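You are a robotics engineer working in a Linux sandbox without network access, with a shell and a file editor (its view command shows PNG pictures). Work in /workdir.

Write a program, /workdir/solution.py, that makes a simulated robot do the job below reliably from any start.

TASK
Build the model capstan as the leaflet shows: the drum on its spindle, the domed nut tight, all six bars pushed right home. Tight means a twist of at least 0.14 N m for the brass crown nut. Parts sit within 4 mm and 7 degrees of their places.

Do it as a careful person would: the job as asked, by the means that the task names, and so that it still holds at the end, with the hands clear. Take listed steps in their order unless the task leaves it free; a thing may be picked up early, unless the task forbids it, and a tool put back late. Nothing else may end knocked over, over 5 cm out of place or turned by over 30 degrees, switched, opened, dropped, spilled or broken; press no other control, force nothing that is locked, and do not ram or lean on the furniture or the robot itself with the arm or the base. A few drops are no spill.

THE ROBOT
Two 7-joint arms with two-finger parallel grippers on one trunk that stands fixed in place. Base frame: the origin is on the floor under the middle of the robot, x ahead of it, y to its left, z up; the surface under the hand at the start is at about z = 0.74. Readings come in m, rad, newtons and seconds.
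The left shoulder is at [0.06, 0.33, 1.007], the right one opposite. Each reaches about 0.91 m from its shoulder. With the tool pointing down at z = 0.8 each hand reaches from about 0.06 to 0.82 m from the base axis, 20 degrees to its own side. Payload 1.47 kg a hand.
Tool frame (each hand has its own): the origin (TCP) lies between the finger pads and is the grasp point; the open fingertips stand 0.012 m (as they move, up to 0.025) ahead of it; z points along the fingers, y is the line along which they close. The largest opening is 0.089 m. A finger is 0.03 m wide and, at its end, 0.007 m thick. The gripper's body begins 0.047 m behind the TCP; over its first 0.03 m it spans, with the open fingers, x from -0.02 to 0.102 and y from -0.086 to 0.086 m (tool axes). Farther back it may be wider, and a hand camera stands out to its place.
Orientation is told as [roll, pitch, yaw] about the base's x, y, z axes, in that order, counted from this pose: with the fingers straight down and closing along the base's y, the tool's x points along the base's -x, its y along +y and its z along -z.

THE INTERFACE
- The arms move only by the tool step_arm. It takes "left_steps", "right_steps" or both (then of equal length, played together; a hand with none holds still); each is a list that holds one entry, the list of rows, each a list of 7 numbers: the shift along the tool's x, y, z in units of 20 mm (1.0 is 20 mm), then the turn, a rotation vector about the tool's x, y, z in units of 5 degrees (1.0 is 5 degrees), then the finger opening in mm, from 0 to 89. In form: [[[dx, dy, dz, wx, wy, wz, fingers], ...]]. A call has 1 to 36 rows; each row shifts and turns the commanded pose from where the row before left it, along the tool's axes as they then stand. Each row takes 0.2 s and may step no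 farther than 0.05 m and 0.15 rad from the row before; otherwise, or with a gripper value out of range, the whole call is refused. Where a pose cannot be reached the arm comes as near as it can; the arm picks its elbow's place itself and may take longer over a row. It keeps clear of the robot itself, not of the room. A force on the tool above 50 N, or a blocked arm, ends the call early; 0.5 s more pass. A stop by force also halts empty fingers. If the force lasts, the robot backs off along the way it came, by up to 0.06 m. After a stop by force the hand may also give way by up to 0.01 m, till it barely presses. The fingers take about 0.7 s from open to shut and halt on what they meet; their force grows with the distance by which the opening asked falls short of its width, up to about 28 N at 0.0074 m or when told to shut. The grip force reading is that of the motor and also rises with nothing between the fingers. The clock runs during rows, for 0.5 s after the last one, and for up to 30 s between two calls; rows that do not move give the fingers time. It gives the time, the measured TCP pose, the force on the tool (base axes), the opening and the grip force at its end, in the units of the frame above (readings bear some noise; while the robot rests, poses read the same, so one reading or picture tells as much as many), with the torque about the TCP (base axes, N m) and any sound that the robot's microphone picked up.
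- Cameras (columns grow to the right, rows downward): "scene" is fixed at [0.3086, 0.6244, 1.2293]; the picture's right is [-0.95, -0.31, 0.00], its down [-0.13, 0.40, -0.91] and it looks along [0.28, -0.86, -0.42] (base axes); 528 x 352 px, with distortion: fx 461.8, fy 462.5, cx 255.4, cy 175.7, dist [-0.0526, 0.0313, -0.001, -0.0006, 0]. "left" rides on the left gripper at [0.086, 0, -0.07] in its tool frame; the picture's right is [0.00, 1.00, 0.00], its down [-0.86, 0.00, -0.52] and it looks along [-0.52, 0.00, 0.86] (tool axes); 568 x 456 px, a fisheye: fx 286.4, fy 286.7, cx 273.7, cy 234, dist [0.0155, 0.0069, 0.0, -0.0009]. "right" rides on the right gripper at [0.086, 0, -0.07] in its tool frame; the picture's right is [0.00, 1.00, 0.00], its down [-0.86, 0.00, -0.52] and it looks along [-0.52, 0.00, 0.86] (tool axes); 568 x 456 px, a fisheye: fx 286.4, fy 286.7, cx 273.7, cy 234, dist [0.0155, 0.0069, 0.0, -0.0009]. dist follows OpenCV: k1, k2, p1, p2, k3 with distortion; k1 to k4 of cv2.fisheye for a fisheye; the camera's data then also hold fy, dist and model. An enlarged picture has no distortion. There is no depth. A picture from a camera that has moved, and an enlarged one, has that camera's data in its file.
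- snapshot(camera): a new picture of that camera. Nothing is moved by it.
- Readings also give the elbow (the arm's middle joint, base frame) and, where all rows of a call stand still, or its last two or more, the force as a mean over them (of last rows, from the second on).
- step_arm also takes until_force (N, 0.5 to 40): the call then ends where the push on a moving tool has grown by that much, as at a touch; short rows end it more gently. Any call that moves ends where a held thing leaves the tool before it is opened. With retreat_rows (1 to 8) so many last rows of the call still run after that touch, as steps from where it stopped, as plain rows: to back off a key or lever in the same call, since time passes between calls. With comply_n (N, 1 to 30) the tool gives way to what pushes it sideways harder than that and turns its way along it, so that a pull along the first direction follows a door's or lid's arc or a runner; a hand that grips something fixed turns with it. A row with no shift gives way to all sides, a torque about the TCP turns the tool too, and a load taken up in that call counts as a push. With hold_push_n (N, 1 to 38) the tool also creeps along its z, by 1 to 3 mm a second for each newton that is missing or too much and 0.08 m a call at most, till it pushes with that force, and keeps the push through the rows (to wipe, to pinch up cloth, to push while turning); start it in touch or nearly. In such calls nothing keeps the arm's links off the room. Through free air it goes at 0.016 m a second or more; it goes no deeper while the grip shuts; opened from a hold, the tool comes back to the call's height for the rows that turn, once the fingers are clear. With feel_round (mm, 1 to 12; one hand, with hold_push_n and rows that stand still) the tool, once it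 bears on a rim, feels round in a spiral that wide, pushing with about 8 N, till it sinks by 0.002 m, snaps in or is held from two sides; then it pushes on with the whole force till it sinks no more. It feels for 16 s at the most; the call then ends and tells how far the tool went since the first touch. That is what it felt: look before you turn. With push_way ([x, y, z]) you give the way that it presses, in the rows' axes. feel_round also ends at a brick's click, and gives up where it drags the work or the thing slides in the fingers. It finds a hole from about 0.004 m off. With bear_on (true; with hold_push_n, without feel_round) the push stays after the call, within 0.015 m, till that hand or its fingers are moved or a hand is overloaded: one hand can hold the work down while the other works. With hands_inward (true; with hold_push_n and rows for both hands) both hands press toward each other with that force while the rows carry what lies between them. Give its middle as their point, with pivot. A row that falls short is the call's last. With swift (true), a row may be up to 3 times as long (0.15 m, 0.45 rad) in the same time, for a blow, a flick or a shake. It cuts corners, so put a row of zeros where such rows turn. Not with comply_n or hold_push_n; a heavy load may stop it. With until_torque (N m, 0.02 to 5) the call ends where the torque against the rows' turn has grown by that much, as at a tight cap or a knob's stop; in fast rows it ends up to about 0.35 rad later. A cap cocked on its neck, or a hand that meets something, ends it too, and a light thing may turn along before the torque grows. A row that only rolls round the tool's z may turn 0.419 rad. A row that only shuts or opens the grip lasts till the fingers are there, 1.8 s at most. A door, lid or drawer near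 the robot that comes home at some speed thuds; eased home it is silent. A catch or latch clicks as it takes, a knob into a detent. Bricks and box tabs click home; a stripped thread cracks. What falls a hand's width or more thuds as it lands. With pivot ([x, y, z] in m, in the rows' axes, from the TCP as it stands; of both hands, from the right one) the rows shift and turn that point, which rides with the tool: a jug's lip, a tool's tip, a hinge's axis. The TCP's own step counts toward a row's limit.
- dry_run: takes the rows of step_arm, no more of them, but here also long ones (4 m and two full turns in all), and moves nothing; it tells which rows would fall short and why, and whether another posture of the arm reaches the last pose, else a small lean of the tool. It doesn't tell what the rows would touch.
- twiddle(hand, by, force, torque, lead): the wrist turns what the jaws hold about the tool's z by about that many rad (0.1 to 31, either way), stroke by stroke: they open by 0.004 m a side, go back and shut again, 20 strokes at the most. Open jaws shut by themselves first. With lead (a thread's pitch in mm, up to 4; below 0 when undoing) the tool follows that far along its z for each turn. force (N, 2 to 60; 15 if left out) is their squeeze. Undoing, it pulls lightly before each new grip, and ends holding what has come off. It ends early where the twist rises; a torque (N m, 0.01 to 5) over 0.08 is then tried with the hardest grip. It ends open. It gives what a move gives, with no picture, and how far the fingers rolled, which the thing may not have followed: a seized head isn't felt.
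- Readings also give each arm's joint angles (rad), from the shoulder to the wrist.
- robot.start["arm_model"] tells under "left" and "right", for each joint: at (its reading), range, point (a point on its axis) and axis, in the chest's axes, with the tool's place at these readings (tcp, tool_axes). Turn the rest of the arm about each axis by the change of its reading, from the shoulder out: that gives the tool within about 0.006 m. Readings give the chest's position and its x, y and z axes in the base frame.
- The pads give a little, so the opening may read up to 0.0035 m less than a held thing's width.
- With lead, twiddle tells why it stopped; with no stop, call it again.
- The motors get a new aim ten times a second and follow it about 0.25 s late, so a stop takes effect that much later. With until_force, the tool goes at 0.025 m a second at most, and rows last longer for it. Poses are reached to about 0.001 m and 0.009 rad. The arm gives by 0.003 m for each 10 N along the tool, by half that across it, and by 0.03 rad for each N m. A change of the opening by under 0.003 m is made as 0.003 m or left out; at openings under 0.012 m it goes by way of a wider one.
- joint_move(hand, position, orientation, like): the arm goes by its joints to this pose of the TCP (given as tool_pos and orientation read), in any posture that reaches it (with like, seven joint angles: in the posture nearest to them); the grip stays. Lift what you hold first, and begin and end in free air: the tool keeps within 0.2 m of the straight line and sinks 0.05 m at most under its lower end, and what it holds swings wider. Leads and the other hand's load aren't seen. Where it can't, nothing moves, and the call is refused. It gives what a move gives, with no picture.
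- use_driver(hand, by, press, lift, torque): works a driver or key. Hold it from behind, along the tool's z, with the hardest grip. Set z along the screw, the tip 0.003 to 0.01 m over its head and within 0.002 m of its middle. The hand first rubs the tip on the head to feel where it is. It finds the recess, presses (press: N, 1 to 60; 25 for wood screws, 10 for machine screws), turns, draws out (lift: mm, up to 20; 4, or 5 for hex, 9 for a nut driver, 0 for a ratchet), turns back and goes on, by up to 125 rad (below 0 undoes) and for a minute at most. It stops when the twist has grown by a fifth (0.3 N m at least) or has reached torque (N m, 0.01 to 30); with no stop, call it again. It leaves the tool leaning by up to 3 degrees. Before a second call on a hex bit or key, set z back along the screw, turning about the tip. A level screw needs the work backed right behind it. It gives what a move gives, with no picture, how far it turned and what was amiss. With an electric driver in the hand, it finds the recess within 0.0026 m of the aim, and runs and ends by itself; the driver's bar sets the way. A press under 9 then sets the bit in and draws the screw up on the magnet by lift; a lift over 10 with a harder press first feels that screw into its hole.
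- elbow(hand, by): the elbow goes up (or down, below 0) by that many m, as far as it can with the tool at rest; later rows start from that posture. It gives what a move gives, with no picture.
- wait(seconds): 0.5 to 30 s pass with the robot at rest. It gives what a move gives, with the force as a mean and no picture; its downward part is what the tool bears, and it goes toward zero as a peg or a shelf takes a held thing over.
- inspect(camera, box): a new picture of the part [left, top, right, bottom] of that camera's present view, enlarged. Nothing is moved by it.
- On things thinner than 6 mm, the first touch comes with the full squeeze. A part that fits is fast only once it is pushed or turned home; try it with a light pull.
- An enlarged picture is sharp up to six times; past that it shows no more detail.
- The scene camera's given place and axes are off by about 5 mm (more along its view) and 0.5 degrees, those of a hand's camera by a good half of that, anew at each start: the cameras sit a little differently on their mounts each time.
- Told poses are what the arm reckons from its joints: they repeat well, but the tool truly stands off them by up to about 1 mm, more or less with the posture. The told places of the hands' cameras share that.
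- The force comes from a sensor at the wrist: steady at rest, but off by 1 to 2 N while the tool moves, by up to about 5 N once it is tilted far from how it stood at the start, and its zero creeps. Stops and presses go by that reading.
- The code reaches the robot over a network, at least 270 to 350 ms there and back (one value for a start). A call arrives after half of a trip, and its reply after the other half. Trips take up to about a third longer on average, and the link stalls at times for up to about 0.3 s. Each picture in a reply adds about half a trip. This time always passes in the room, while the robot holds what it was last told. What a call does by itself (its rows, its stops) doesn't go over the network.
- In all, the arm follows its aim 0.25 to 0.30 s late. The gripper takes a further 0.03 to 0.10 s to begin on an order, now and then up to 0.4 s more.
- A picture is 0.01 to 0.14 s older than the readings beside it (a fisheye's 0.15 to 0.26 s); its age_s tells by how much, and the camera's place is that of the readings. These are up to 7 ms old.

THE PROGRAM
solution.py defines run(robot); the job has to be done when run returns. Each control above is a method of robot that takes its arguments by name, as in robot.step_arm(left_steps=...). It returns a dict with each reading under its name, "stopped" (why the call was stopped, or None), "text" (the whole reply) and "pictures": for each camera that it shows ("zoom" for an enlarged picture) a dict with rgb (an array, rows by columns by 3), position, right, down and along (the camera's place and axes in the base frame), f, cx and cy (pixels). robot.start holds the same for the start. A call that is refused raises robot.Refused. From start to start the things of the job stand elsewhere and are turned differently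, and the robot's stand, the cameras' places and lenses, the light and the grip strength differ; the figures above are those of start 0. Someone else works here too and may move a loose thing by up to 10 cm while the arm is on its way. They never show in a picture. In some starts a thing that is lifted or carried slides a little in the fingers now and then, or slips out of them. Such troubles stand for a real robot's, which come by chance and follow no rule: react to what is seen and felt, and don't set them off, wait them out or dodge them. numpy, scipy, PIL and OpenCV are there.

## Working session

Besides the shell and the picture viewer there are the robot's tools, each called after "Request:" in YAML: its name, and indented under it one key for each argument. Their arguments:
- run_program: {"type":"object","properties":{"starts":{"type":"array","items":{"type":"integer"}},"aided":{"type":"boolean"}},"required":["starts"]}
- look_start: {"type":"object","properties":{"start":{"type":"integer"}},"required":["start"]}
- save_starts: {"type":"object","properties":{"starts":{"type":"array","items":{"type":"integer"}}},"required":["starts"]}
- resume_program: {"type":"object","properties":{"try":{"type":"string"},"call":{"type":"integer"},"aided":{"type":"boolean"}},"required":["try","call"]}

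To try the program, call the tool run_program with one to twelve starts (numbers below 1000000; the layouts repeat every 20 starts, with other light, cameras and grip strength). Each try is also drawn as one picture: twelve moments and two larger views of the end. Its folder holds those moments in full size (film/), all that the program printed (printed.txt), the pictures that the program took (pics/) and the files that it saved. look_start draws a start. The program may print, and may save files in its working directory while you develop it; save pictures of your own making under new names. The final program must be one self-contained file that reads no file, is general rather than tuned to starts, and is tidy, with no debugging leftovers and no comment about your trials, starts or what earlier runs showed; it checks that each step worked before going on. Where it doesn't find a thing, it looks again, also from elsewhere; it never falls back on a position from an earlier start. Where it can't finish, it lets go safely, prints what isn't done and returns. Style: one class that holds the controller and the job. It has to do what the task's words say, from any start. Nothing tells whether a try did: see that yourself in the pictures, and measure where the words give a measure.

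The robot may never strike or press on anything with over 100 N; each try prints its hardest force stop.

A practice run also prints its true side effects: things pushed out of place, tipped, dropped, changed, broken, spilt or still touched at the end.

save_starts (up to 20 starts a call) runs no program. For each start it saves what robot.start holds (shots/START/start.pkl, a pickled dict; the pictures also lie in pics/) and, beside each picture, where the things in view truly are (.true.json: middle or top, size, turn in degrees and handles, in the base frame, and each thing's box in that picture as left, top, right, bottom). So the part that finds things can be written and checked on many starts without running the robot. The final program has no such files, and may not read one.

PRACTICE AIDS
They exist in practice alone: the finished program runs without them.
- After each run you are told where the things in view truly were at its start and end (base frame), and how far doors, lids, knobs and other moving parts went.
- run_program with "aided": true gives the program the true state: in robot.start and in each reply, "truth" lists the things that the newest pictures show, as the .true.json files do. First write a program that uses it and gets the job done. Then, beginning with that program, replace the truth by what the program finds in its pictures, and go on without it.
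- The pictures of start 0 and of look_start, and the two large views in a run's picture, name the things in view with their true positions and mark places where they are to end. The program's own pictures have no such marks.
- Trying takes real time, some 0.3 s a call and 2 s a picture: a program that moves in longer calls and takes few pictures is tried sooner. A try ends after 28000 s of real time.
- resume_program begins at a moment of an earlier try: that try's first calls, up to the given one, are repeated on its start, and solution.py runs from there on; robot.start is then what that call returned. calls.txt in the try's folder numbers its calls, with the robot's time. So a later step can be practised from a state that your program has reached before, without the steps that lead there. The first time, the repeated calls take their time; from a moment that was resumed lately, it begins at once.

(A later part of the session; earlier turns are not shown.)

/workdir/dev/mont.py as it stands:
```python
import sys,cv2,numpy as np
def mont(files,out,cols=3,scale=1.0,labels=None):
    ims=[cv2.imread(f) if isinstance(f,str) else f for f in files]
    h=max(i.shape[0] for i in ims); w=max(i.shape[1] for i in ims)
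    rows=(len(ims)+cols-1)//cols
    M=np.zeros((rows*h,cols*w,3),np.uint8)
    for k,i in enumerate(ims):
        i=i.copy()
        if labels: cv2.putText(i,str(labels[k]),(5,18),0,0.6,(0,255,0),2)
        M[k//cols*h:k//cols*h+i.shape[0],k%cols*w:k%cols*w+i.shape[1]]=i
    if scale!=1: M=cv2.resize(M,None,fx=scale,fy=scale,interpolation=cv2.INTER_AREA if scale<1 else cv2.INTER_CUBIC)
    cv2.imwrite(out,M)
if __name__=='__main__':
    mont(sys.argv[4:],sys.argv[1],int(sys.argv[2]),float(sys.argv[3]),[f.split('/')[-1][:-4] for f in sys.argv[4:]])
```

View /workdir/dev/a.png

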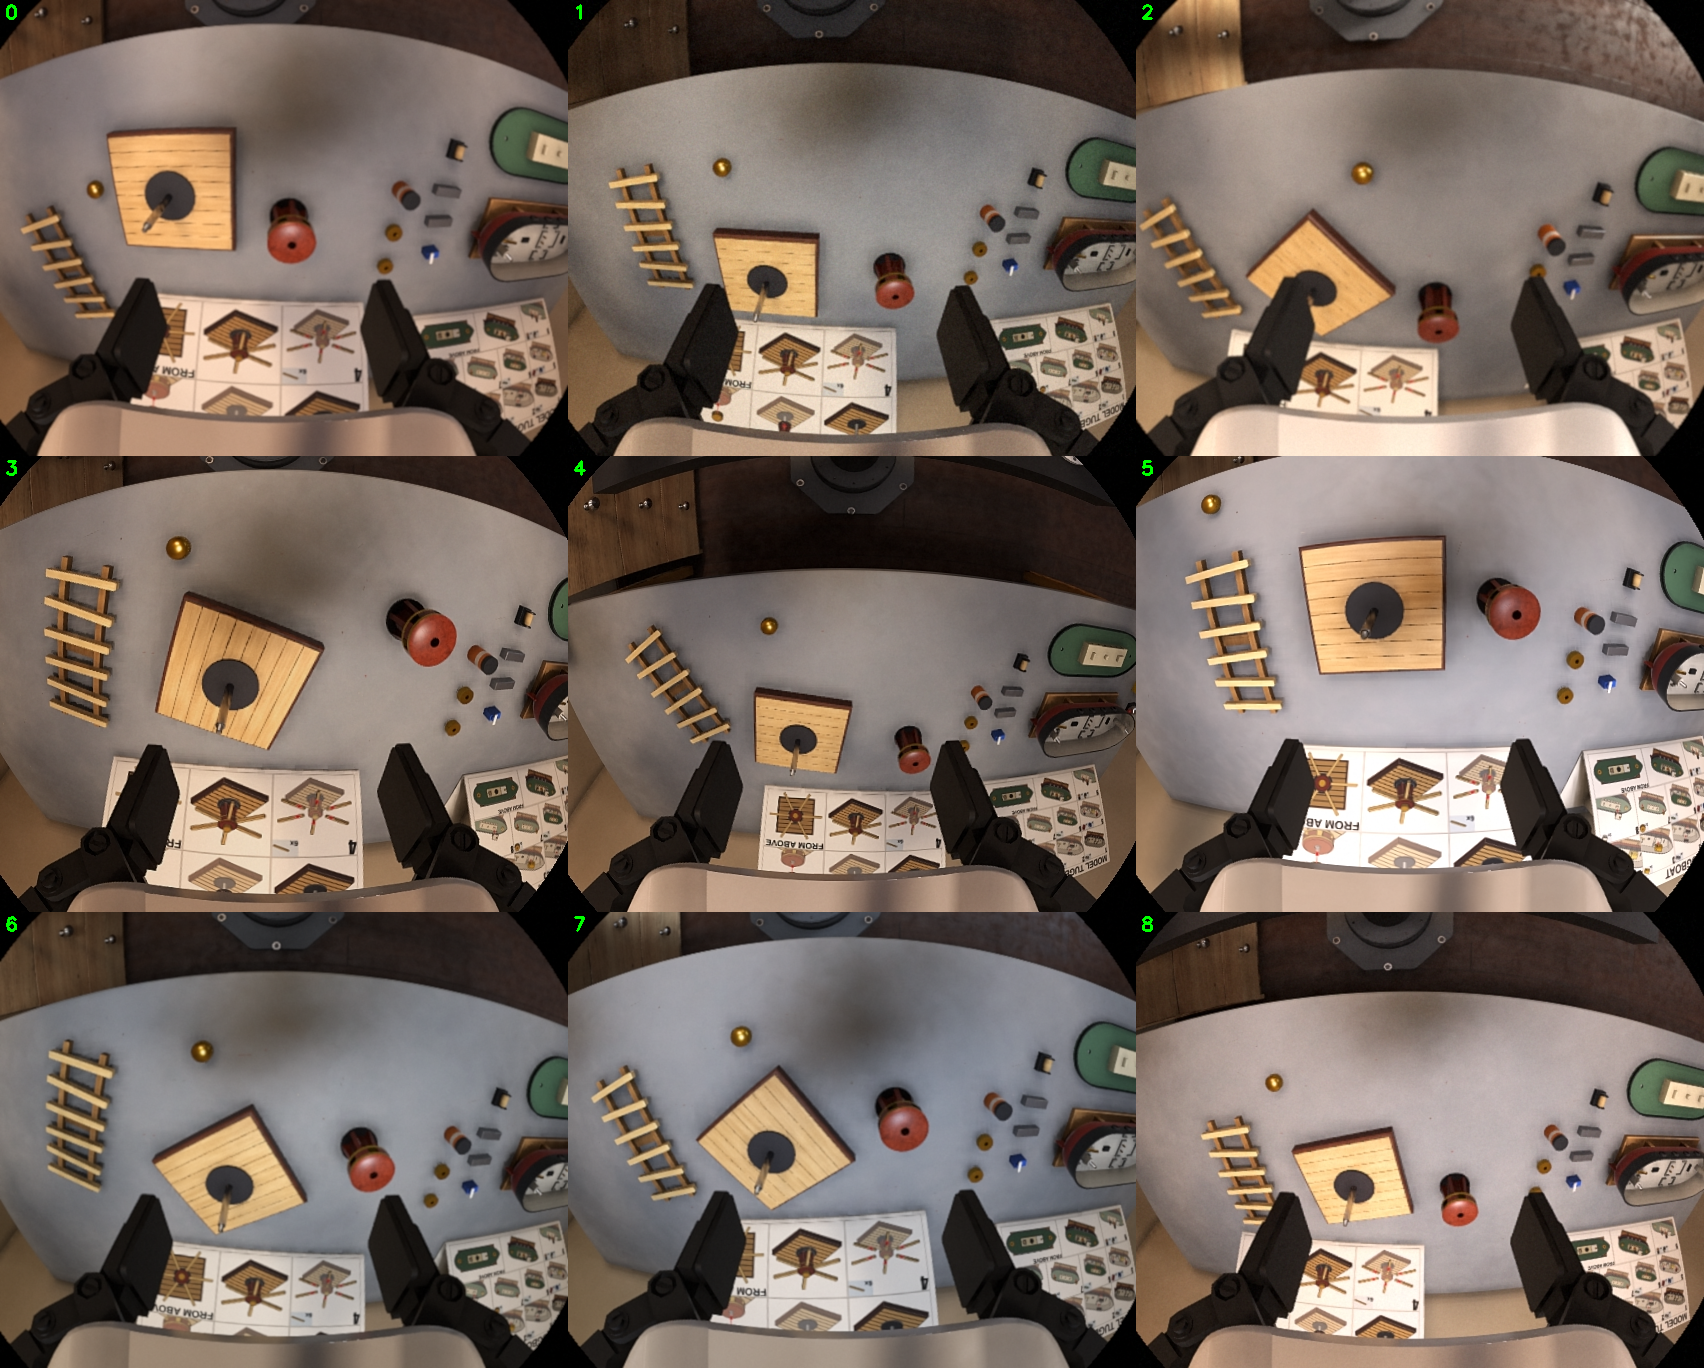

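View /workdir/dev/b.png

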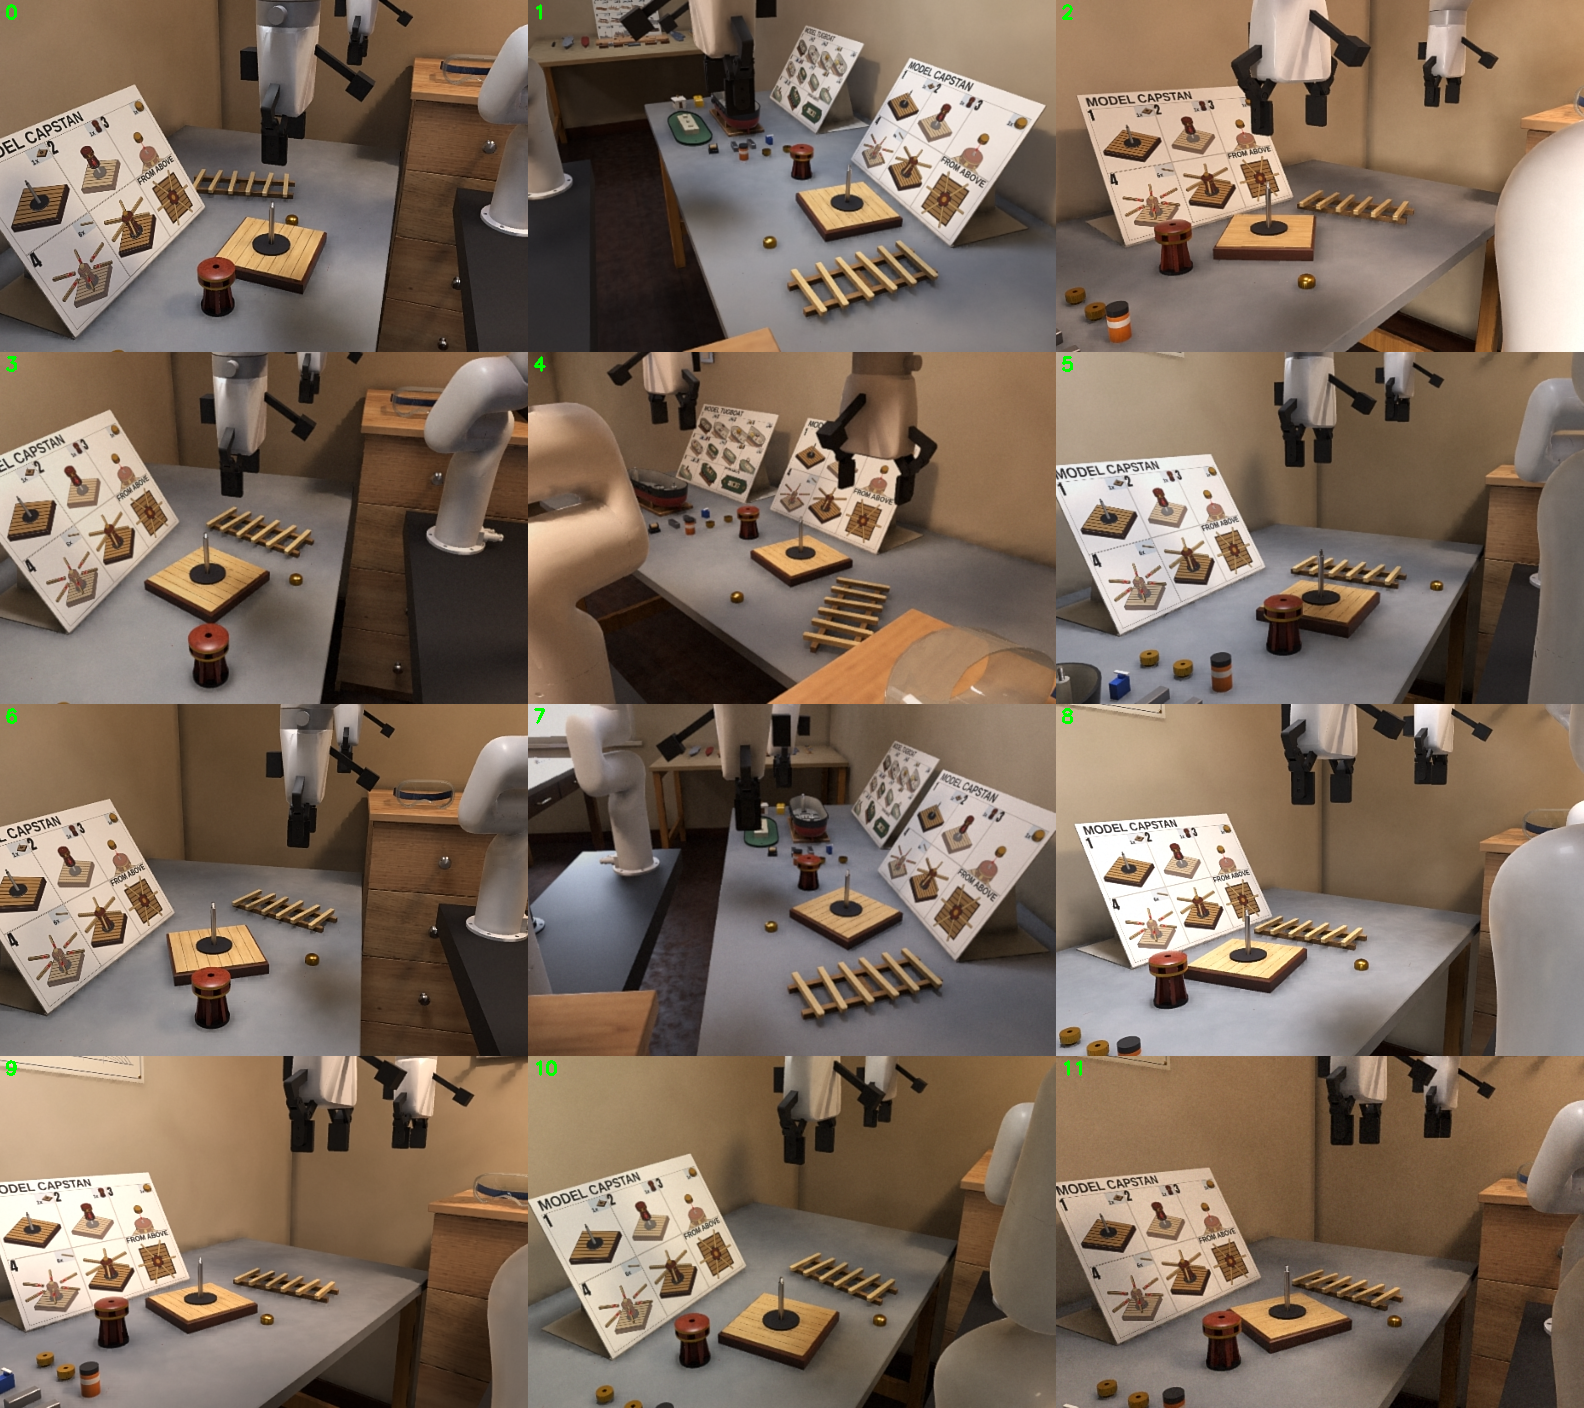

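```bash
cd /workdir; cat > dev/lib.py <<'E'
import numpy as np, cv2, pickle
from scipy.spatial.transform import Rotation as Rot
R0=np.diag([-1.,1.,-1.])
def rot(rpy): return Rot.from_euler('xyz',rpy).as_matrix()@R0
def rpy(R): return Rot.from_matrix(R@R0).as_euler('xyz')
def project(pic,P):
    P=np.atleast_2d(P)-pic['position']
    x,y,z=P@pic['right'],P@pic['down'],P@pic['along']
    f=pic['f']; fy=pic.get('fy',f); m=pic.get('model'); d=pic.get('dist')
    if m=='fisheye':
        r=np.hypot(x,y); t=np.arctan2(r,z); td=t*(1+d[0]*t**2+d[1]*t**4+d[2]*t**6+d[3]*t**8)
        s=td/np.maximum(r,1e-12); u,v=x*s,y*s
    else:
        u,v=x/z,y/z
        if m=='radial':
            r2=u*u+v*v; k=1+d[0]*r2+d[1]*r2**2+d[4]*r2**3
            u,v=u*k+2*d[2]*u*v+d[3]*(r2+2*u*u), v*k+d[2]*(r2+2*v*v)+2*d[3]*u*v
    return np.c_[pic['cx']+f*u,pic['cy']+fy*v]
class Bot:
    def __init__(s,robot):
        s.r=robot; s.last=robot.start; s.grip={'left':89,'right':89}; s.truth={}
        s.note(robot.start); s.n=0
    def note(s,r):
        if 'left_tool_pos' in r or 'right_tool_pos' in r:
            s.last={**s.last,**r}
        return r
    def pose(s,h): return np.array(s.last[h+'_tool_pos']),rot(s.last[h+'_orientation'])
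    def rows(s,p0,R0_,p,R,g,v=0.04,w=0.13):
        rv=Rot.from_matrix(R0_.T@R).as_rotvec()
        n=max(1,int(np.ceil(max(np.linalg.norm(p-p0)/v,np.linalg.norm(rv)/w))))
        out=[];Rc=R0_
        for i in range(n):
            d=Rc.T@(p-p0)/n
            out.append([*(d/0.02),*(np.degrees(rv/n)/5),g]); Rc=Rc@Rot.from_rotvec(rv/n).as_matrix()
        return [[float(x) for x in r] for r in out]
    def move(s,h,p,R=None,g=None,v=0.04,w=0.13,still=0,**kw):
        p0,Rc=s.pose(h)
        if R is None: R=Rc
        if g is not None: s.grip[h]=g
        rows=s.rows(p0,Rc,np.array(p,float),R,s.grip[h],v,w)+[[0,0,0,0,0,0,s.grip[h]]]*still
        for i in range(0,len(rows),36):
            r=s.note(s.r.step_arm(**{h+'_steps':[rows[i:i+36]]},**kw))
            if r['stopped']: break
        return r
    def zoom(s,cam,pic,P,half,name=None):
        u,v=project(pic,P)[0]
        H,W=pic['rgb'].shape[:2]
        box=[int(max(0,u-half)),int(max(0,v-half)),int(min(W,u+half)),int(min(H,v+half))]
        r=s.r.inspect(camera=cam,box=box)
        return r['pictures']['zoom']
def thing(r,name): return [t for t in r['truth'] if t['name']==name]
E
cat dev/lib.py > solution.py; cat >> solution.py <<'E'
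def run(robot):
    b=Bot(robot)
    st=robot.start
    print(type(st['truth'])); print(st['truth'])
    r=robot.inspect(camera='scene',box=[320,55,525,250]); print({k:v for k,v in r.items() if k!='pictures'}); print({k:(v if k!='rgb' else v.shape) for k,v in r['pictures']['zoom'].items()})
    robot.inspect(camera='scene',box=[320,110,420,200])
    robot.inspect(camera='scene',box=[400,130,500,240])
    robot.inspect(camera='scene',box=[350,60,450,150])
    robot.inspect(camera='scene',box=[430,85,525,175])
    robot.inspect(camera='scene',box=[245,135,305,190])
    robot.inspect(camera='scene',box=[290,155,350,215])
    r=b.move('left',[0.60,0.158,0.88],rot([0,0,0]))
    print(r['text']); print(list(r['pictures']))
    pic=robot.snapshot(camera='left')['pictures']['left']
    b.zoom('left',pic,[0.663,0.158,0.78],90)
    r=b.move('left',[0.59,0.158,0.81],rot([0,-0.6,0]))
    print(r['text'])
    pic=robot.snapshot(camera='left')['pictures']['left']
    b.zoom('left',pic,[0.663,0.158,0.78],110)
    r=b.move('left',[0.55,0.25,0.98],rot([0,0,0]))
    r=b.move('right',[0.47,-0.093,0.80],rot([0,0,0]))
    pic=robot.snapshot(camera='right')['pictures']['right']
    b.zoom('right',pic,[0.487,-0.093,0.748],50)
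    r=b.move('right',[0.60,-0.045,0.87],rot([0,-0.5,0]))
    pic=robot.snapshot(camera='right')['pictures']['right']
    b.zoom('right',pic,[0.679,-0.045,0.83],70)
    r=b.move('right',[0.55,-0.255,0.90],rot([0,0,0]))
    r=b.move('right',[0.50,-0.255,0.82],rot([0,0,0]))
    pic=robot.snapshot(camera='right')['pictures']['right']
    b.zoom('right',pic,[0.493,-0.256,0.757],140)
    r=b.move('right',[0.50,-0.255,0.95],rot([0,0,0]))
E
```

```text
(no output)
```

Request:
run_program:
  starts: [1]
  aided: true

```text
start 1: the program ran to its end; ended at 23 s after 25 calls; force stops 0; side effects: none; picture: runs/002_start1/film.png
truly, at the start (base frame, m): planked capstan base middle [0.679, -0.045, 0.798], turned -93.0 degrees; capstan drum middle [0.663, 0.158, 0.778], turned 46.0 degrees; capstan bar middle [0.493, -0.256, 0.757], turned -87.0 degrees; capstan bar middle [0.535, -0.255, 0.757], turned -92.0 degrees; capstan bar middle [0.577, -0.255, 0.757], turned -88.0 degrees; capstan bar middle [0.619, -0.254, 0.757], turned -86.0 degrees; capstan bar middle [0.661, -0.253, 0.757], turned -91.0 degrees; capstan bar middle [0.703, -0.253, 0.757], turned -89.0 degrees; brass crown nut middle [0.487, -0.093, 0.748], turned 43.0 degrees; orange funnel middle [0.558, 0.31, 0.761], turned -90.0 degrees; bar rest middle [0.598, -0.254, 0.746], turned -89.0 degrees; brass thumb nut middle [0.623, 0.31, 0.748], turned 90.0 degrees; safety goggles middle [0.2, -0.65, 0.987], turned -180.0 degrees; towing winch middle [0.491, 0.385, 0.753], turned -96.0 degrees; ballast bar middle [0.553, 0.385, 0.748], turned -93.0 degrees; brass thumb nut middle [0.685, 0.31, 0.748], turned 90.0 degrees
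truly, at the end (base frame, m): planked capstan base middle [0.679, -0.045, 0.798], turned -93.0 degrees; capstan drum middle [0.663, 0.158, 0.778], turned 46.0 degrees; capstan bar middle [0.493, -0.256, 0.757], turned -87.0 degrees; capstan bar middle [0.535, -0.255, 0.757], turned -92.0 degrees; capstan bar middle [0.577, -0.255, 0.757], turned -88.0 degrees; capstan bar middle [0.619, -0.254, 0.757], turned -86.0 degrees; capstan bar middle [0.661, -0.253, 0.757], turned -91.0 degrees; capstan bar middle [0.703, -0.253, 0.757], turned -89.0 degrees; brass crown nut middle [0.487, -0.093, 0.748], turned 43.0 degrees; orange funnel middle [0.558, 0.31, 0.761], turned -90.0 degrees; bar rest middle [0.598, -0.254, 0.746], turned -89.0 degrees; brass thumb nut middle [0.623, 0.31, 0.748], turned 90.0 degrees; ballast bar middle [0.553, 0.385, 0.748], turned -93.0 degrees; towing winch middle [0.491, 0.385, 0.753], turned -96.0 degrees; ballast bar middle [0.603, 0.385, 0.748], turned -87.0 degrees; brass thumb nut middle [0.685, 0.31, 0.748], turned 90.0 degrees
 thumb nut', 'centre': [0.623, 0.31, 0.748], 'size': [0.025, 0.025, 0.016], 'yaw': 90.0, 'tilt': 0, 'foot_top_z': [0.74, 0.756]}, {'name': 'safety goggles', 'centre': [0.2, -0.65, 0.987], 'size': [0.164, 0.159, 0.076], 'yaw': -180.0, 'tilt': 1, 'foot_top_z': [0.949, 1.026]}, {'name': 'towing winch', 'centre': [0.491, 0.385, 0.753], 'size': [0.02, 0.028, 0.026], 'yaw': -96.0, 'tilt': 0, 'foot_top_z': [0.74, 0.766]}, {'name': 'ballast bar', 'centre': [0.553, 0.385, 0.748], 'size': [0.044, 0.014, 0.016], 'yaw': -93.0, 'tilt': 0, 'foot_top_z': [0.74, 0.756]}, {'name': 'brass thumb nut', 'centre': [0.685, 0.31, 0.748], 'size': [0.025, 0.025, 0.016], 'yaw': 90.0, 'tilt': 0, 'foot_top_z': [0.74, 0.756]}]}
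{'position': array([ 0.2552, -0.7561,  1.2404]), 'right': array([ 0.9309, -0.3653,  0.    ]), 'down': array([-0.1629, -0.4151, -0.8951]), 'along': array([ 0.327 ,  0.8332, -0.4459]), 'f': 788.0, 'cx': 26.5, 'cy': 218.7, 'age_s': 0.086, 'rgb': (354, 528, 3)}
clock: 5.0
left_tool_pos: [0.6004, 0.1581, 0.8796]
left_orientation: [0.0, 0.002, 0.003]
left_force: [-0.1, 0.1, -0.4]
left_ft_torque: [-0.01, -0.01, -0.02]
left_width: 0.0888
left_grip_force: 0.1
left_joint angles: [0.333, 0.408, -0.03, 1.759, 0.016, 0.976, -2.841]
left_elbow: [0.2159, 0.278, 1.2551]
right_tool_pos: [0.3831, -0.2597, 1.0947]
right_orientation: [0.0, -0.002, 0.0]
right_force: [0.0, 0.0, -0.1]
right_ft_torque: [0.0, 0.0, 0.0]
right_width: 0.0888
right_grip_force: 0.0
right_joint angles: [1.302, -0.75, -0.705, 2.112, -0.461, 1.639, -2.429]
right_elbow: [0.0469, -0.5041, 1.2491]
left joints allow a turn about the tool's z of: [0.349, -6.283]
chest position: [0.0001, 0.0002, 1.007]
chest axes: [[1.0, 0.0, 0.0], [0.0, 1.0, 0.0], [0.0, 0.0, 1.0]]
[]
clock: 7.9
left_tool_pos: [0.59, 0.1579, 0.811]
left_orientation: [0.0, -0.602, -0.004]
left_force: [0.0, 0.4, 0.3]
left_ft_torque: [-0.03, 0.02, -0.04]
left_width: 0.0888
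left_grip_force: 0.1
left_joint angles: [0.958, 0.457, -0.717, 2.318, -0.665, -0.134, -2.079]
left_elbow: [0.183, 0.2151, 1.252]
right_tool_pos: [0.383, -0.2598, 1.0948]
right_orientation: [0.0, -0.002, 0.0]
right_force: [0.0, 0.0, 0.1]
right_ft_torque: [0.01, 0.01, 0.0]
right_width: 0.0888
right_grip_force: 0.2
right_joint angles: [1.302, -0.75, -0.705, 2.112, -0.461, 1.639, -2.429]
right_elbow: [0.0469, -0.5041, 1.2491]
left joints allow a turn about the tool's z of: [1.571, -6.283]
chest position: [0.0, 0.0002, 1.007]
chest axes: [[1.0, 0.0, 0.0], [0.0, 1.0, 0.0], [0.0, 0.0, 1.0]]
```

```bash
cd /workdir; ls runs/002_start1 runs/002_start1/pics; cat runs/002_start1/calls.txt; cd runs/002_start1/pics; python3 ../../../dev/mont.py /workdir/dev/a.png 3 1 $(ls *zoom*.png | head -7)
```

```text
runs/002_start1:
calls.txt
film
film.png
pics
printed.txt
solution.py

runs/002_start1/pics:
000_left.json
000_left.png
000_right.json
000_right.png
000_scene.json
000_scene.png
001_zoom.json
001_zoom.png
002_zoom.json
002_zoom.png
003_zoom.json
003_zoom.png
004_zoom.json
004_zoom.png
005_zoom.json
005_zoom.png
006_zoom.json
006_zoom.png
007_zoom.json
007_zoom.png
010_left.json
010_left.png
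011_zoom.json
011_zoom.png
013_left.json
013_left.png
014_zoom.json
014_zoom.png
018_right.json
018_right.png
019_zoom.json
019_zoom.png
022_right.json
022_right.png
023_zoom.json
023_zoom.png
026_right.json
026_right.png
027_zoom.json
027_zoom.png
1 0.2 s inspect
2 0.6 s inspect
3 1.0 s inspect
4 1.5 s inspect
5 1.9 s inspect
6 2.3 s inspect
7 2.7 s inspect
8 5.0 s step_arm
9 5.3 s snapshot
10 5.7 s inspect
11 7.9 s step_arm
12 8.2 s snapshot
13 8.6 s inspect
14 11.3 s step_arm
15 14.0 s step_arm
16 14.3 s snapshot
17 14.7 s inspect
18 16.5 s step_arm
19 16.8 s snapshot
20 17.2 s inspect
21 19.4 s step_arm
22 20.8 s step_arm
23 21.1 s snapshot
24 21.5 s inspect
25 23.2 s step_arm
```

View /workdir/dev/a.png

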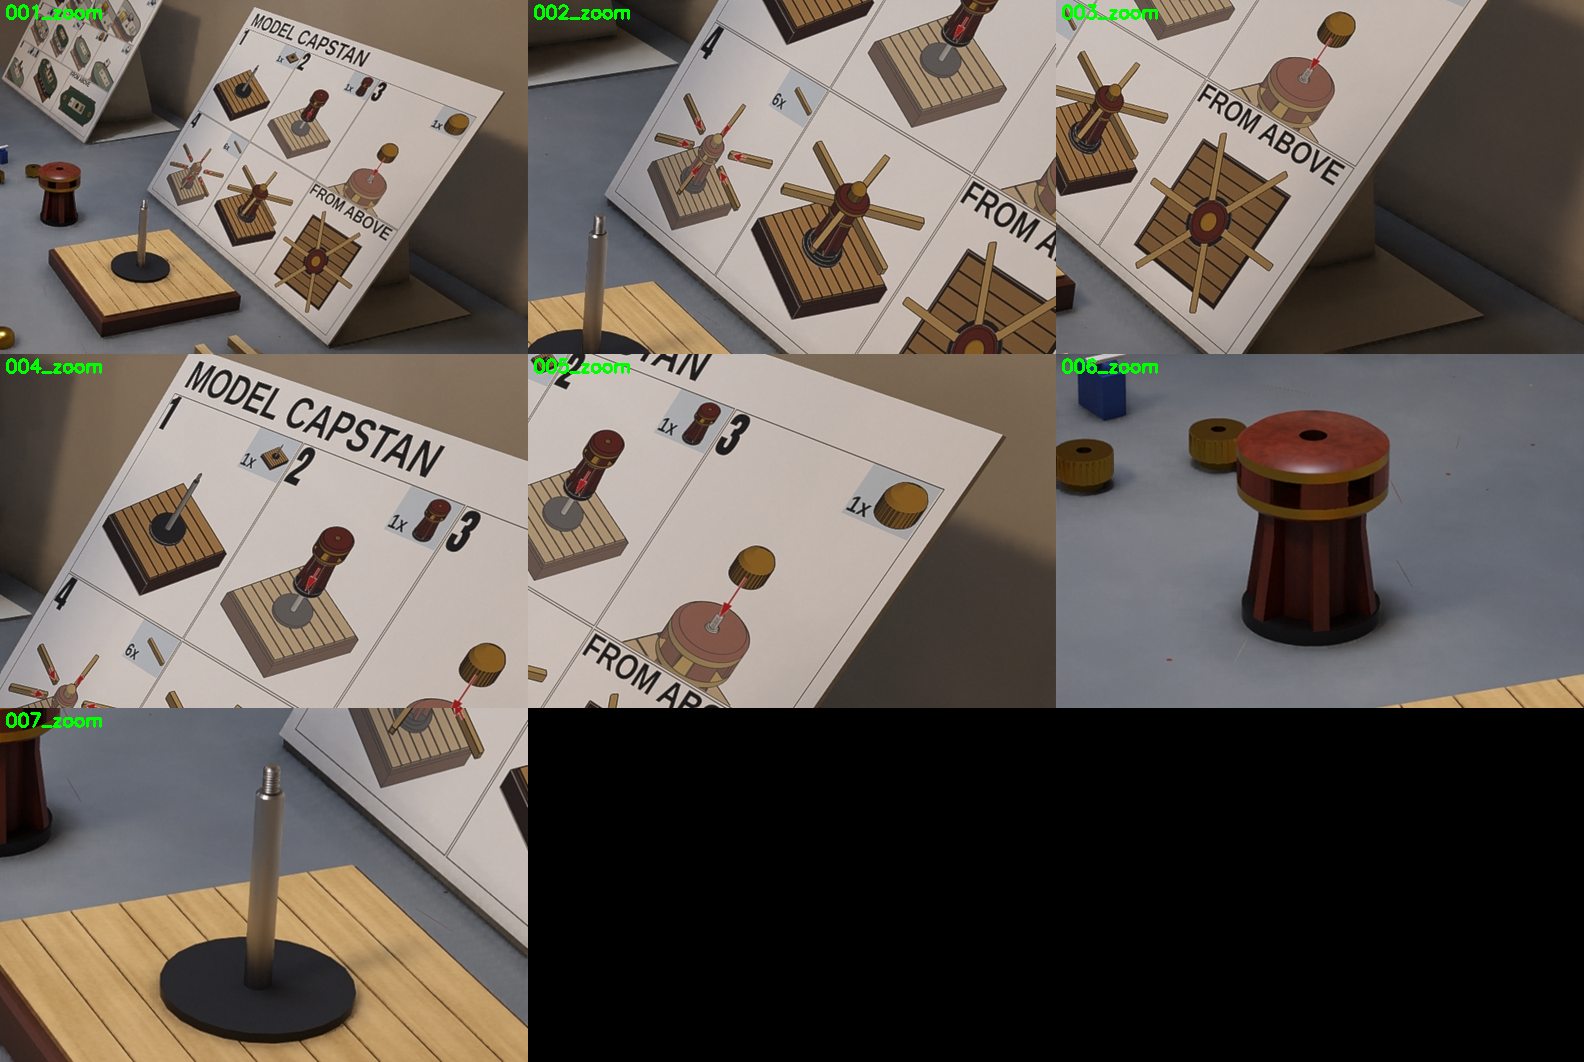

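```bash
cd /workdir/runs/002_start1/pics; python3 ../../../dev/mont.py /workdir/dev/a.png 3 1 010_left.png 011_zoom.png 013_left.png 014_zoom.png 018_right.png 019_zoom.png 022_right.png 023_zoom.png 026_right.png 027_zoom.png; cat 011_zoom.json
```

```text
{"position": [0.5141, 0.1576, 0.9498], "right": [-0.0032, 1.0, -0.003], "down": [0.8556, 0.0042, 0.5177], "along": [0.5177, -0.0008, -0.8556], "f": 805.7, "cx": 282.7, "cy": 121.6, "age_s": 0.173}
```

View /workdir/dev/a.png

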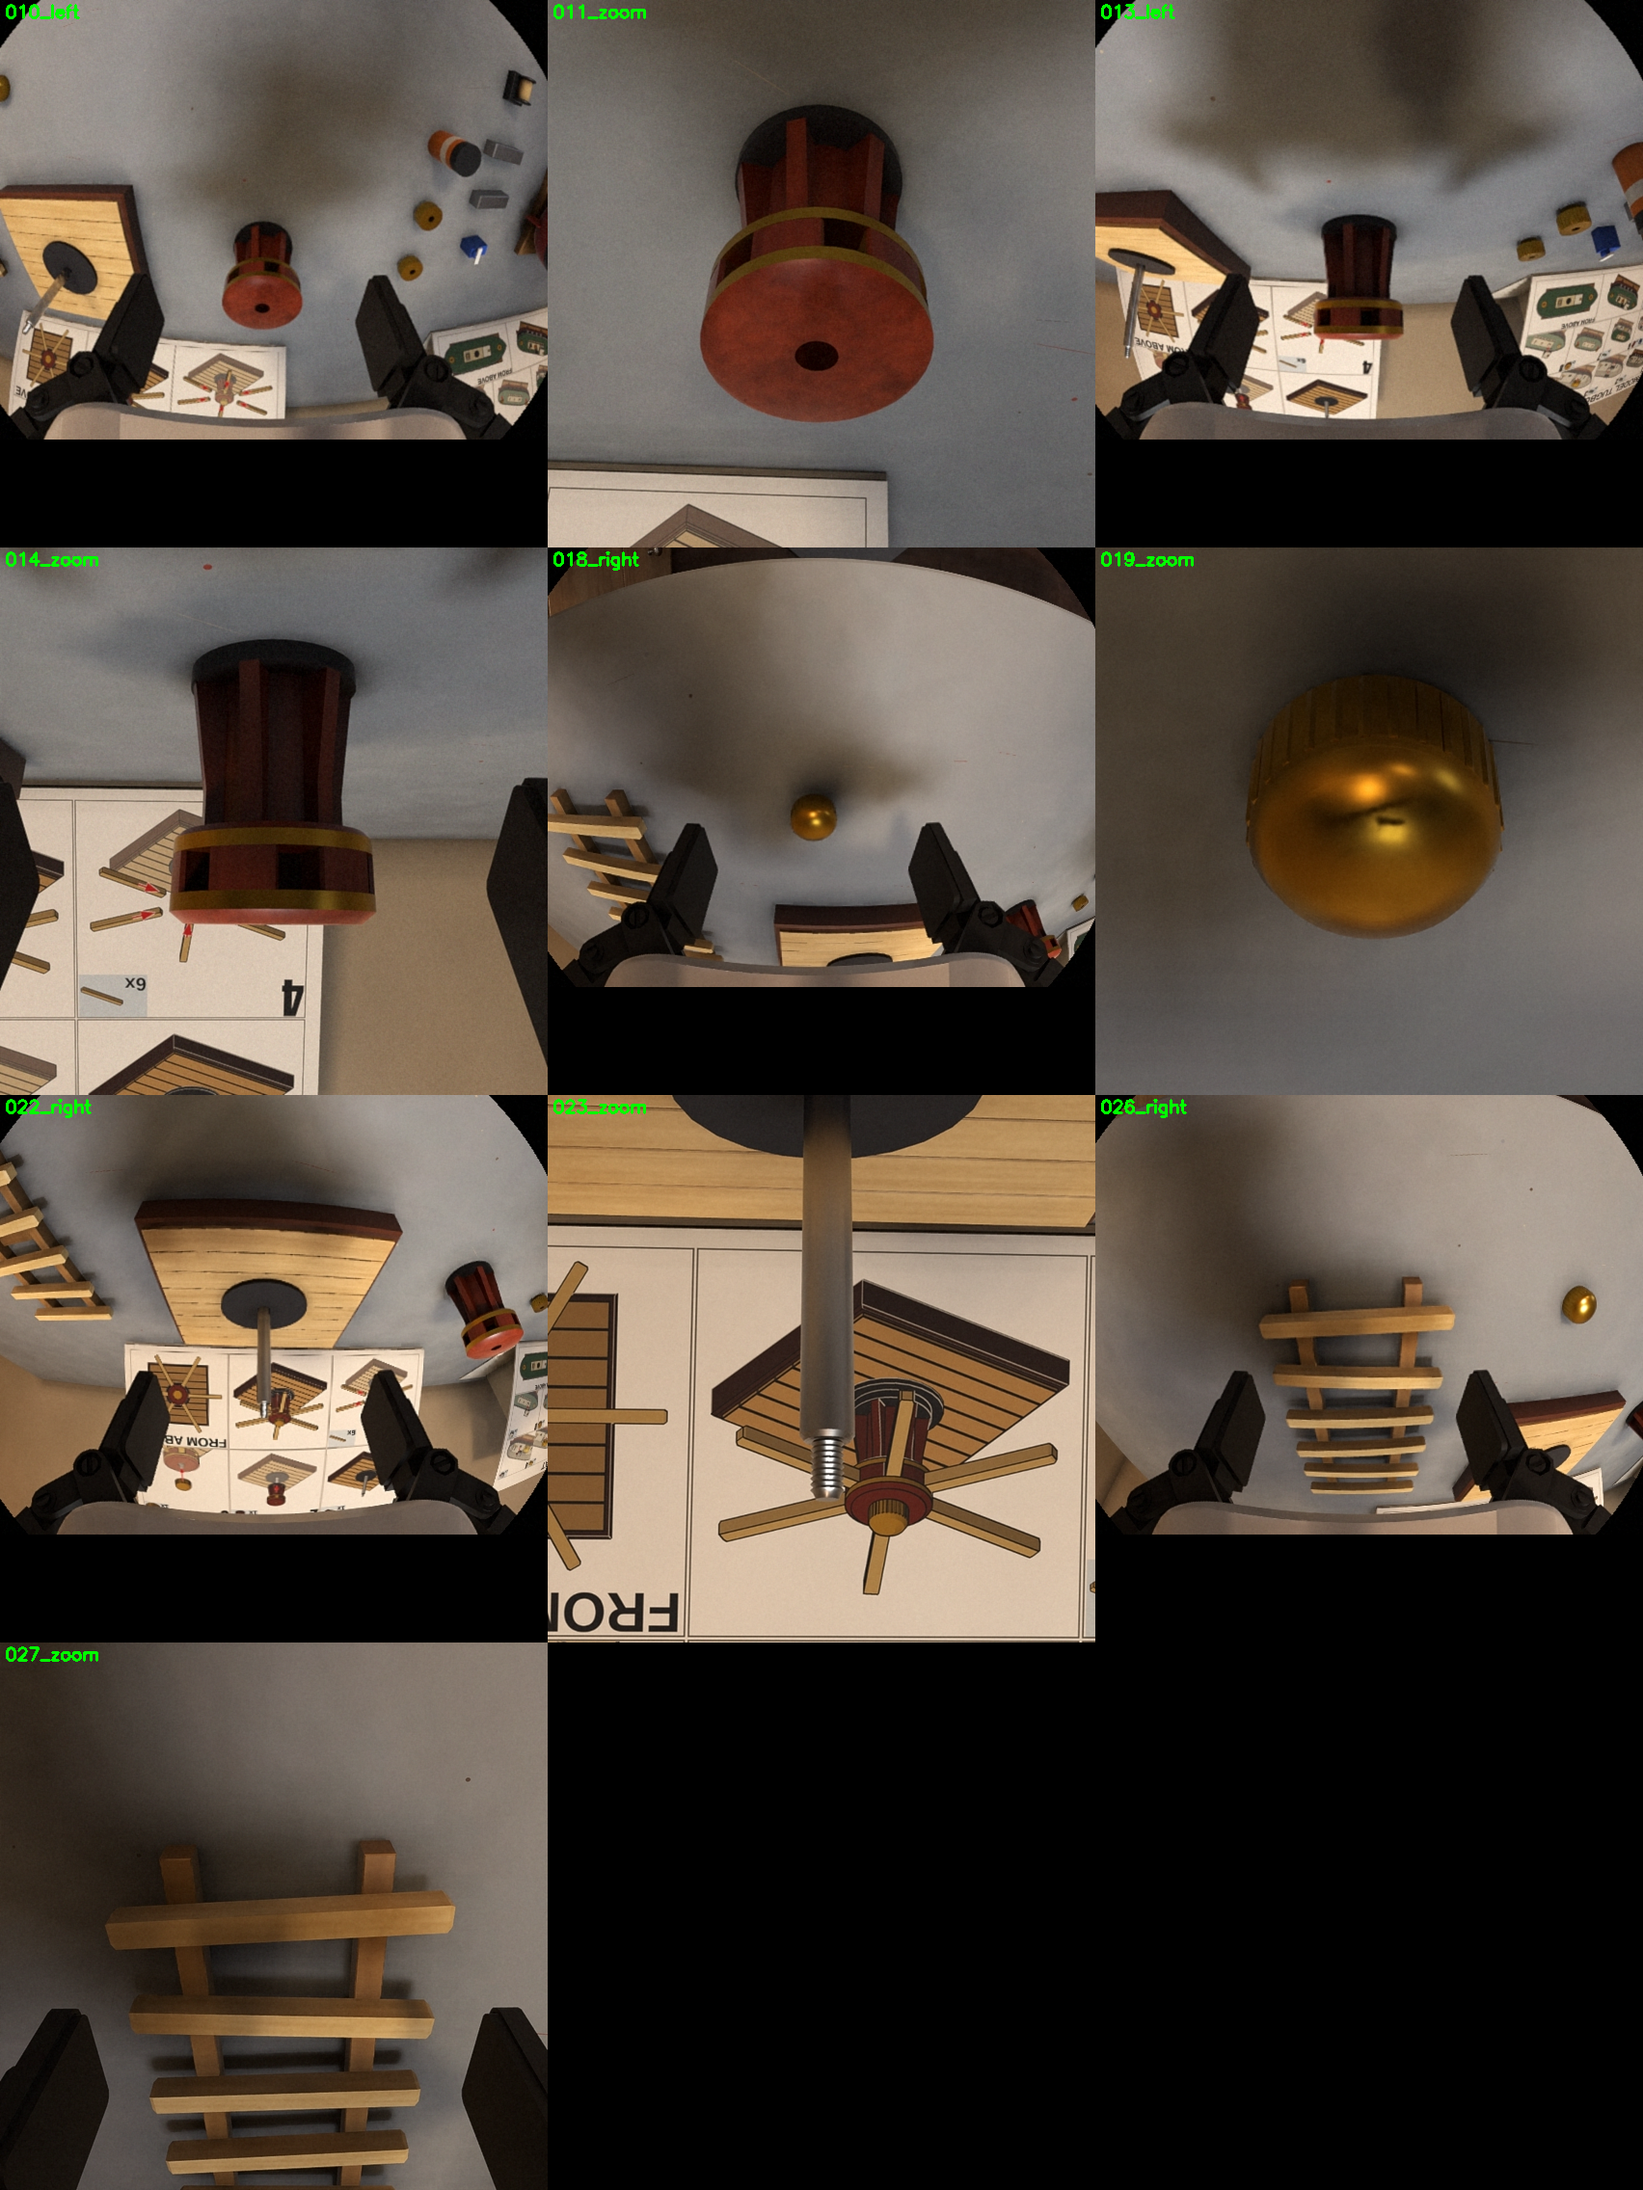

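```bash
cd /workdir; cat > dev/ld.py <<'E'
import json,cv2,numpy as np,sys,pickle
sys.path.insert(0,'/workdir/dev')
from lib import *
from mont import mont
def load(f):
    d=json.load(open(f.replace('.png','')+'.json'))
    for k in ('position','right','down','along','dist'):
        if k in d: d[k]=np.array(d[k])
    d['rgb']=cv2.imread(f.replace('.png','')+'.png')[...,::-1].copy()
    return d
def plane_view(pic,o,ex,ey,w,h,res):
    xs=np.arange(-w/2,w/2,res); ys=np.arange(-h/2,h/2,res)
    X,Y=np.meshgrid(xs,ys)
    P=np.array(o)+X[...,None]*np.array(ex)+Y[...,None]*np.array(ey)
    uv=project(pic,P.reshape(-1,3)).reshape(X.shape+(2,)).astype(np.float32)
    return cv2.remap(pic['rgb'],uv[...,0],uv[...,1],cv2.INTER_CUBIC)
def gamma(im,g=0.6): return (255*(im/255.)**g).astype(np.uint8)
E
python3 - <<'E'
import sys; sys.path.insert(0,'/workdir/dev')
from ld import *
for s in range(20):
    d=pickle.load(open(f'/workdir/shots/{s}/start.pkl','rb'))
    o=''
    for h in ('left','right'):
        p=d['pictures'][h]; R=rot(d[h+'_orientation']); t=np.array(d[h+'_tool_pos'])
        o+=f" {np.round(R.T@(p['position']-t),4)} {np.round(R.T@p['along'],3)} f{p['f']} c{p['cx']},{p['cy']} {p['rgb'].shape[:2]}"
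    print(s,o)
E
```

```text
0  [ 0.0863  0.     -0.0694] [-0.516  0.001  0.856] f286.4 c273.7,234.0 (456, 568) [ 0.0856 -0.0002 -0.0696] [-0.515 -0.     0.857] f286.4 c273.7,234.0 (456, 568)
1  [ 0.0863  0.     -0.0697] [-0.519 -0.001  0.855] f286.4 c273.7,234.0 (456, 568) [ 0.0869 -0.0003 -0.0694] [-0.518 -0.002  0.856] f286.4 c273.7,234.0 (456, 568)
2  [ 0.0862 -0.0002 -0.0699] [-0.516  0.     0.857] f286.4 c273.7,234.0 (456, 568) [ 0.0863 -0.0005 -0.0695] [-0.516  0.     0.857] f286.4 c273.7,234.0 (456, 568)
3  [ 0.0863  0.0001 -0.07  ] [-0.517 -0.001  0.856] f286.4 c273.7,234.0 (456, 568) [ 0.0863  0.0006 -0.069 ] [-0.517  0.     0.856] f286.4 c273.7,234.0 (456, 568)
4  [ 0.0863  0.0001 -0.0696] [-0.516 -0.     0.856] f286.4 c273.7,234.0 (456, 568) [ 0.0858 -0.0004 -0.0696] [-0.516 -0.001  0.857] f286.4 c273.7,234.0 (456, 568)
5  [ 0.085   0.0002 -0.0677] [-0.517 -0.001  0.856] f286.4 c273.7,234.0 (456, 568) [ 0.0854 -0.0001 -0.0694] [-0.517 -0.002  0.856] f286.4 c273.7,234.0 (456, 568)
6  [ 0.0862  0.0002 -0.0696] [-0.518 -0.001  0.855] f286.4 c273.7,234.0 (456, 568) [ 0.086  -0.0006 -0.0694] [-0.519 -0.002  0.855] f286.4 c273.7,234.0 (456, 568)
7  [ 0.0864  0.     -0.0697] [-0.518  0.     0.855] f286.4 c273.7,234.0 (456, 568) [ 0.0863  0.0011 -0.0692] [-0.519 -0.002  0.855] f286.4 c273.7,234.0 (456, 568)
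8  [ 0.0864  0.     -0.0695] [-0.518  0.001  0.856] f286.4 c273.7,234.0 (456, 568) [ 0.0855  0.0002 -0.0695] [-0.516  0.001  0.856] f286.4 c273.7,234.0 (456, 568)
9  [ 0.0864  0.     -0.0699] [-0.516  0.     0.857] f286.4 c273.7,234.0 (456, 568) [ 0.087  -0.0002 -0.0696] [-0.516 -0.001  0.857] f286.4 c273.7,234.0 (456, 568)
10  [ 0.0863  0.0003 -0.0698] [-0.517 -0.     0.856] f286.4 c273.7,234.0 (456, 568) [ 0.0864 -0.0004 -0.0695] [-0.517  0.     0.856] f286.4 c273.7,234.0 (456, 568)
11  [ 0.0865 -0.0001 -0.0696] [-0.517 -0.001  0.856] f286.4 c273.7,234.0 (456, 568) [ 0.0859 -0.0007 -0.0693] [-0.517 -0.001  0.856] f286.4 c273.7,234.0 (456, 568)
12  [ 0.0862 -0.0001 -0.0698] [-0.515 -0.001  0.857] f286.4 c273.7,234.0 (456, 568) [ 0.0866  0.0006 -0.0693] [-0.517 -0.001  0.856] f286.4 c273.7,234.0 (456, 568)
13  [ 0.0864  0.0002 -0.0696] [-0.518  0.001  0.856] f286.4 c273.7,234.0 (456, 568) [ 0.0862  0.0004 -0.0693] [-0.517  0.002  0.856] f286.4 c273.7,234.0 (456, 568)
14  [ 0.086  -0.0001 -0.0697] [-0.518  0.     0.855] f286.4 c273.7,234.0 (456, 568) [ 0.0862 -0.0005 -0.0692] [-0.518 -0.     0.856] f286.4 c273.7,234.0 (456, 568)
15  [ 0.0864  0.0001 -0.0696] [-0.516  0.     0.857] f286.4 c273.7,234.0 (456, 568) [ 0.0866 -0.0009 -0.0696] [-0.515  0.001  0.857] f286.4 c273.7,234.0 (456, 568)
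16  [ 0.086   0.0002 -0.0697] [-0.518 -0.     0.855] f286.4 c273.7,234.0 (456, 568) [ 0.0865 -0.0008 -0.0694] [-0.518  0.001  0.856] f286.4 c273.7,234.0 (456, 568)
17  [ 0.0864  0.     -0.0696] [-0.516  0.     0.856] f286.4 c273.7,234.0 (456, 568) [ 0.0854  0.0005 -0.0695] [-0.516  0.     0.856] f286.4 c273.7,234.0 (456, 568)
18  [ 0.0863 -0.     -0.0697] [-0.518 -0.001  0.855] f286.4 c273.7,234.0 (456, 568) [ 0.0868 -0.0002 -0.0695] [-0.517 -0.     0.856] f286.4 c273.7,234.0 (456, 568)
19  [ 0.0865  0.0001 -0.0701] [-0.516  0.001  0.857] f286.4 c273.7,234.0 (456, 568) [ 0.0855  0.0004 -0.0696] [-0.516  0.001  0.856] f286.4 c273.7,234.0 (456, 568)
```

```bash
cd /workdir; python3 - <<'E'
import sys; sys.path.insert(0,'/workdir/dev')
from ld import *
def grid(im,o_z,h,res,w):
    im=gamma(im)[...,::-1].copy()
    for z in np.arange(0.74,0.87,0.005):
        r=int(round((o_z+h/2-z)/res))
        cv2.line(im,(0,r),(25,r),(0,255,0),1); cv2.putText(im,f'{z*1000:.0f}',(27,r+4),0,0.4,(0,255,0),1)
    for y in np.arange(-0.04,0.041,0.005):
        c=int(round((y+w/2)/res)); cv2.line(im,(c,0),(c,15),(0,255,0),1); cv2.putText(im,f'{y*1000:.0f}',(c-8,28),0,0.35,(0,255,0),1)
    return im
p=load('runs/002_start1/pics/014_zoom'); print(p['position'])
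a=grid(plane_view(p,[0.663-0.029,0.158,0.79],[0,-1,0],[0,0,-1],0.08,0.13,0.000125),0.79,0.13,0.000125,0.08)
b=grid(plane_view(p,[0.663,0.158,0.79],[0,-1,0],[0,0,-1],0.08,0.13,0.000125),0.79,0.13,0.000125,0.08)
p=load('runs/002_start1/pics/023_zoom'); print(p['position'])
c=grid(plane_view(p,[0.679,-0.045,0.80],[0,-1,0],[0,0,-1],0.04,0.13,0.000125),0.80,0.13,0.000125,0.04)
cv2.imwrite('dev/a.png',np.hstack([a,b,c]))
E
```

```text
[0.4793 0.1581 0.8195]
[ 0.4899 -0.0453  0.8903]
```

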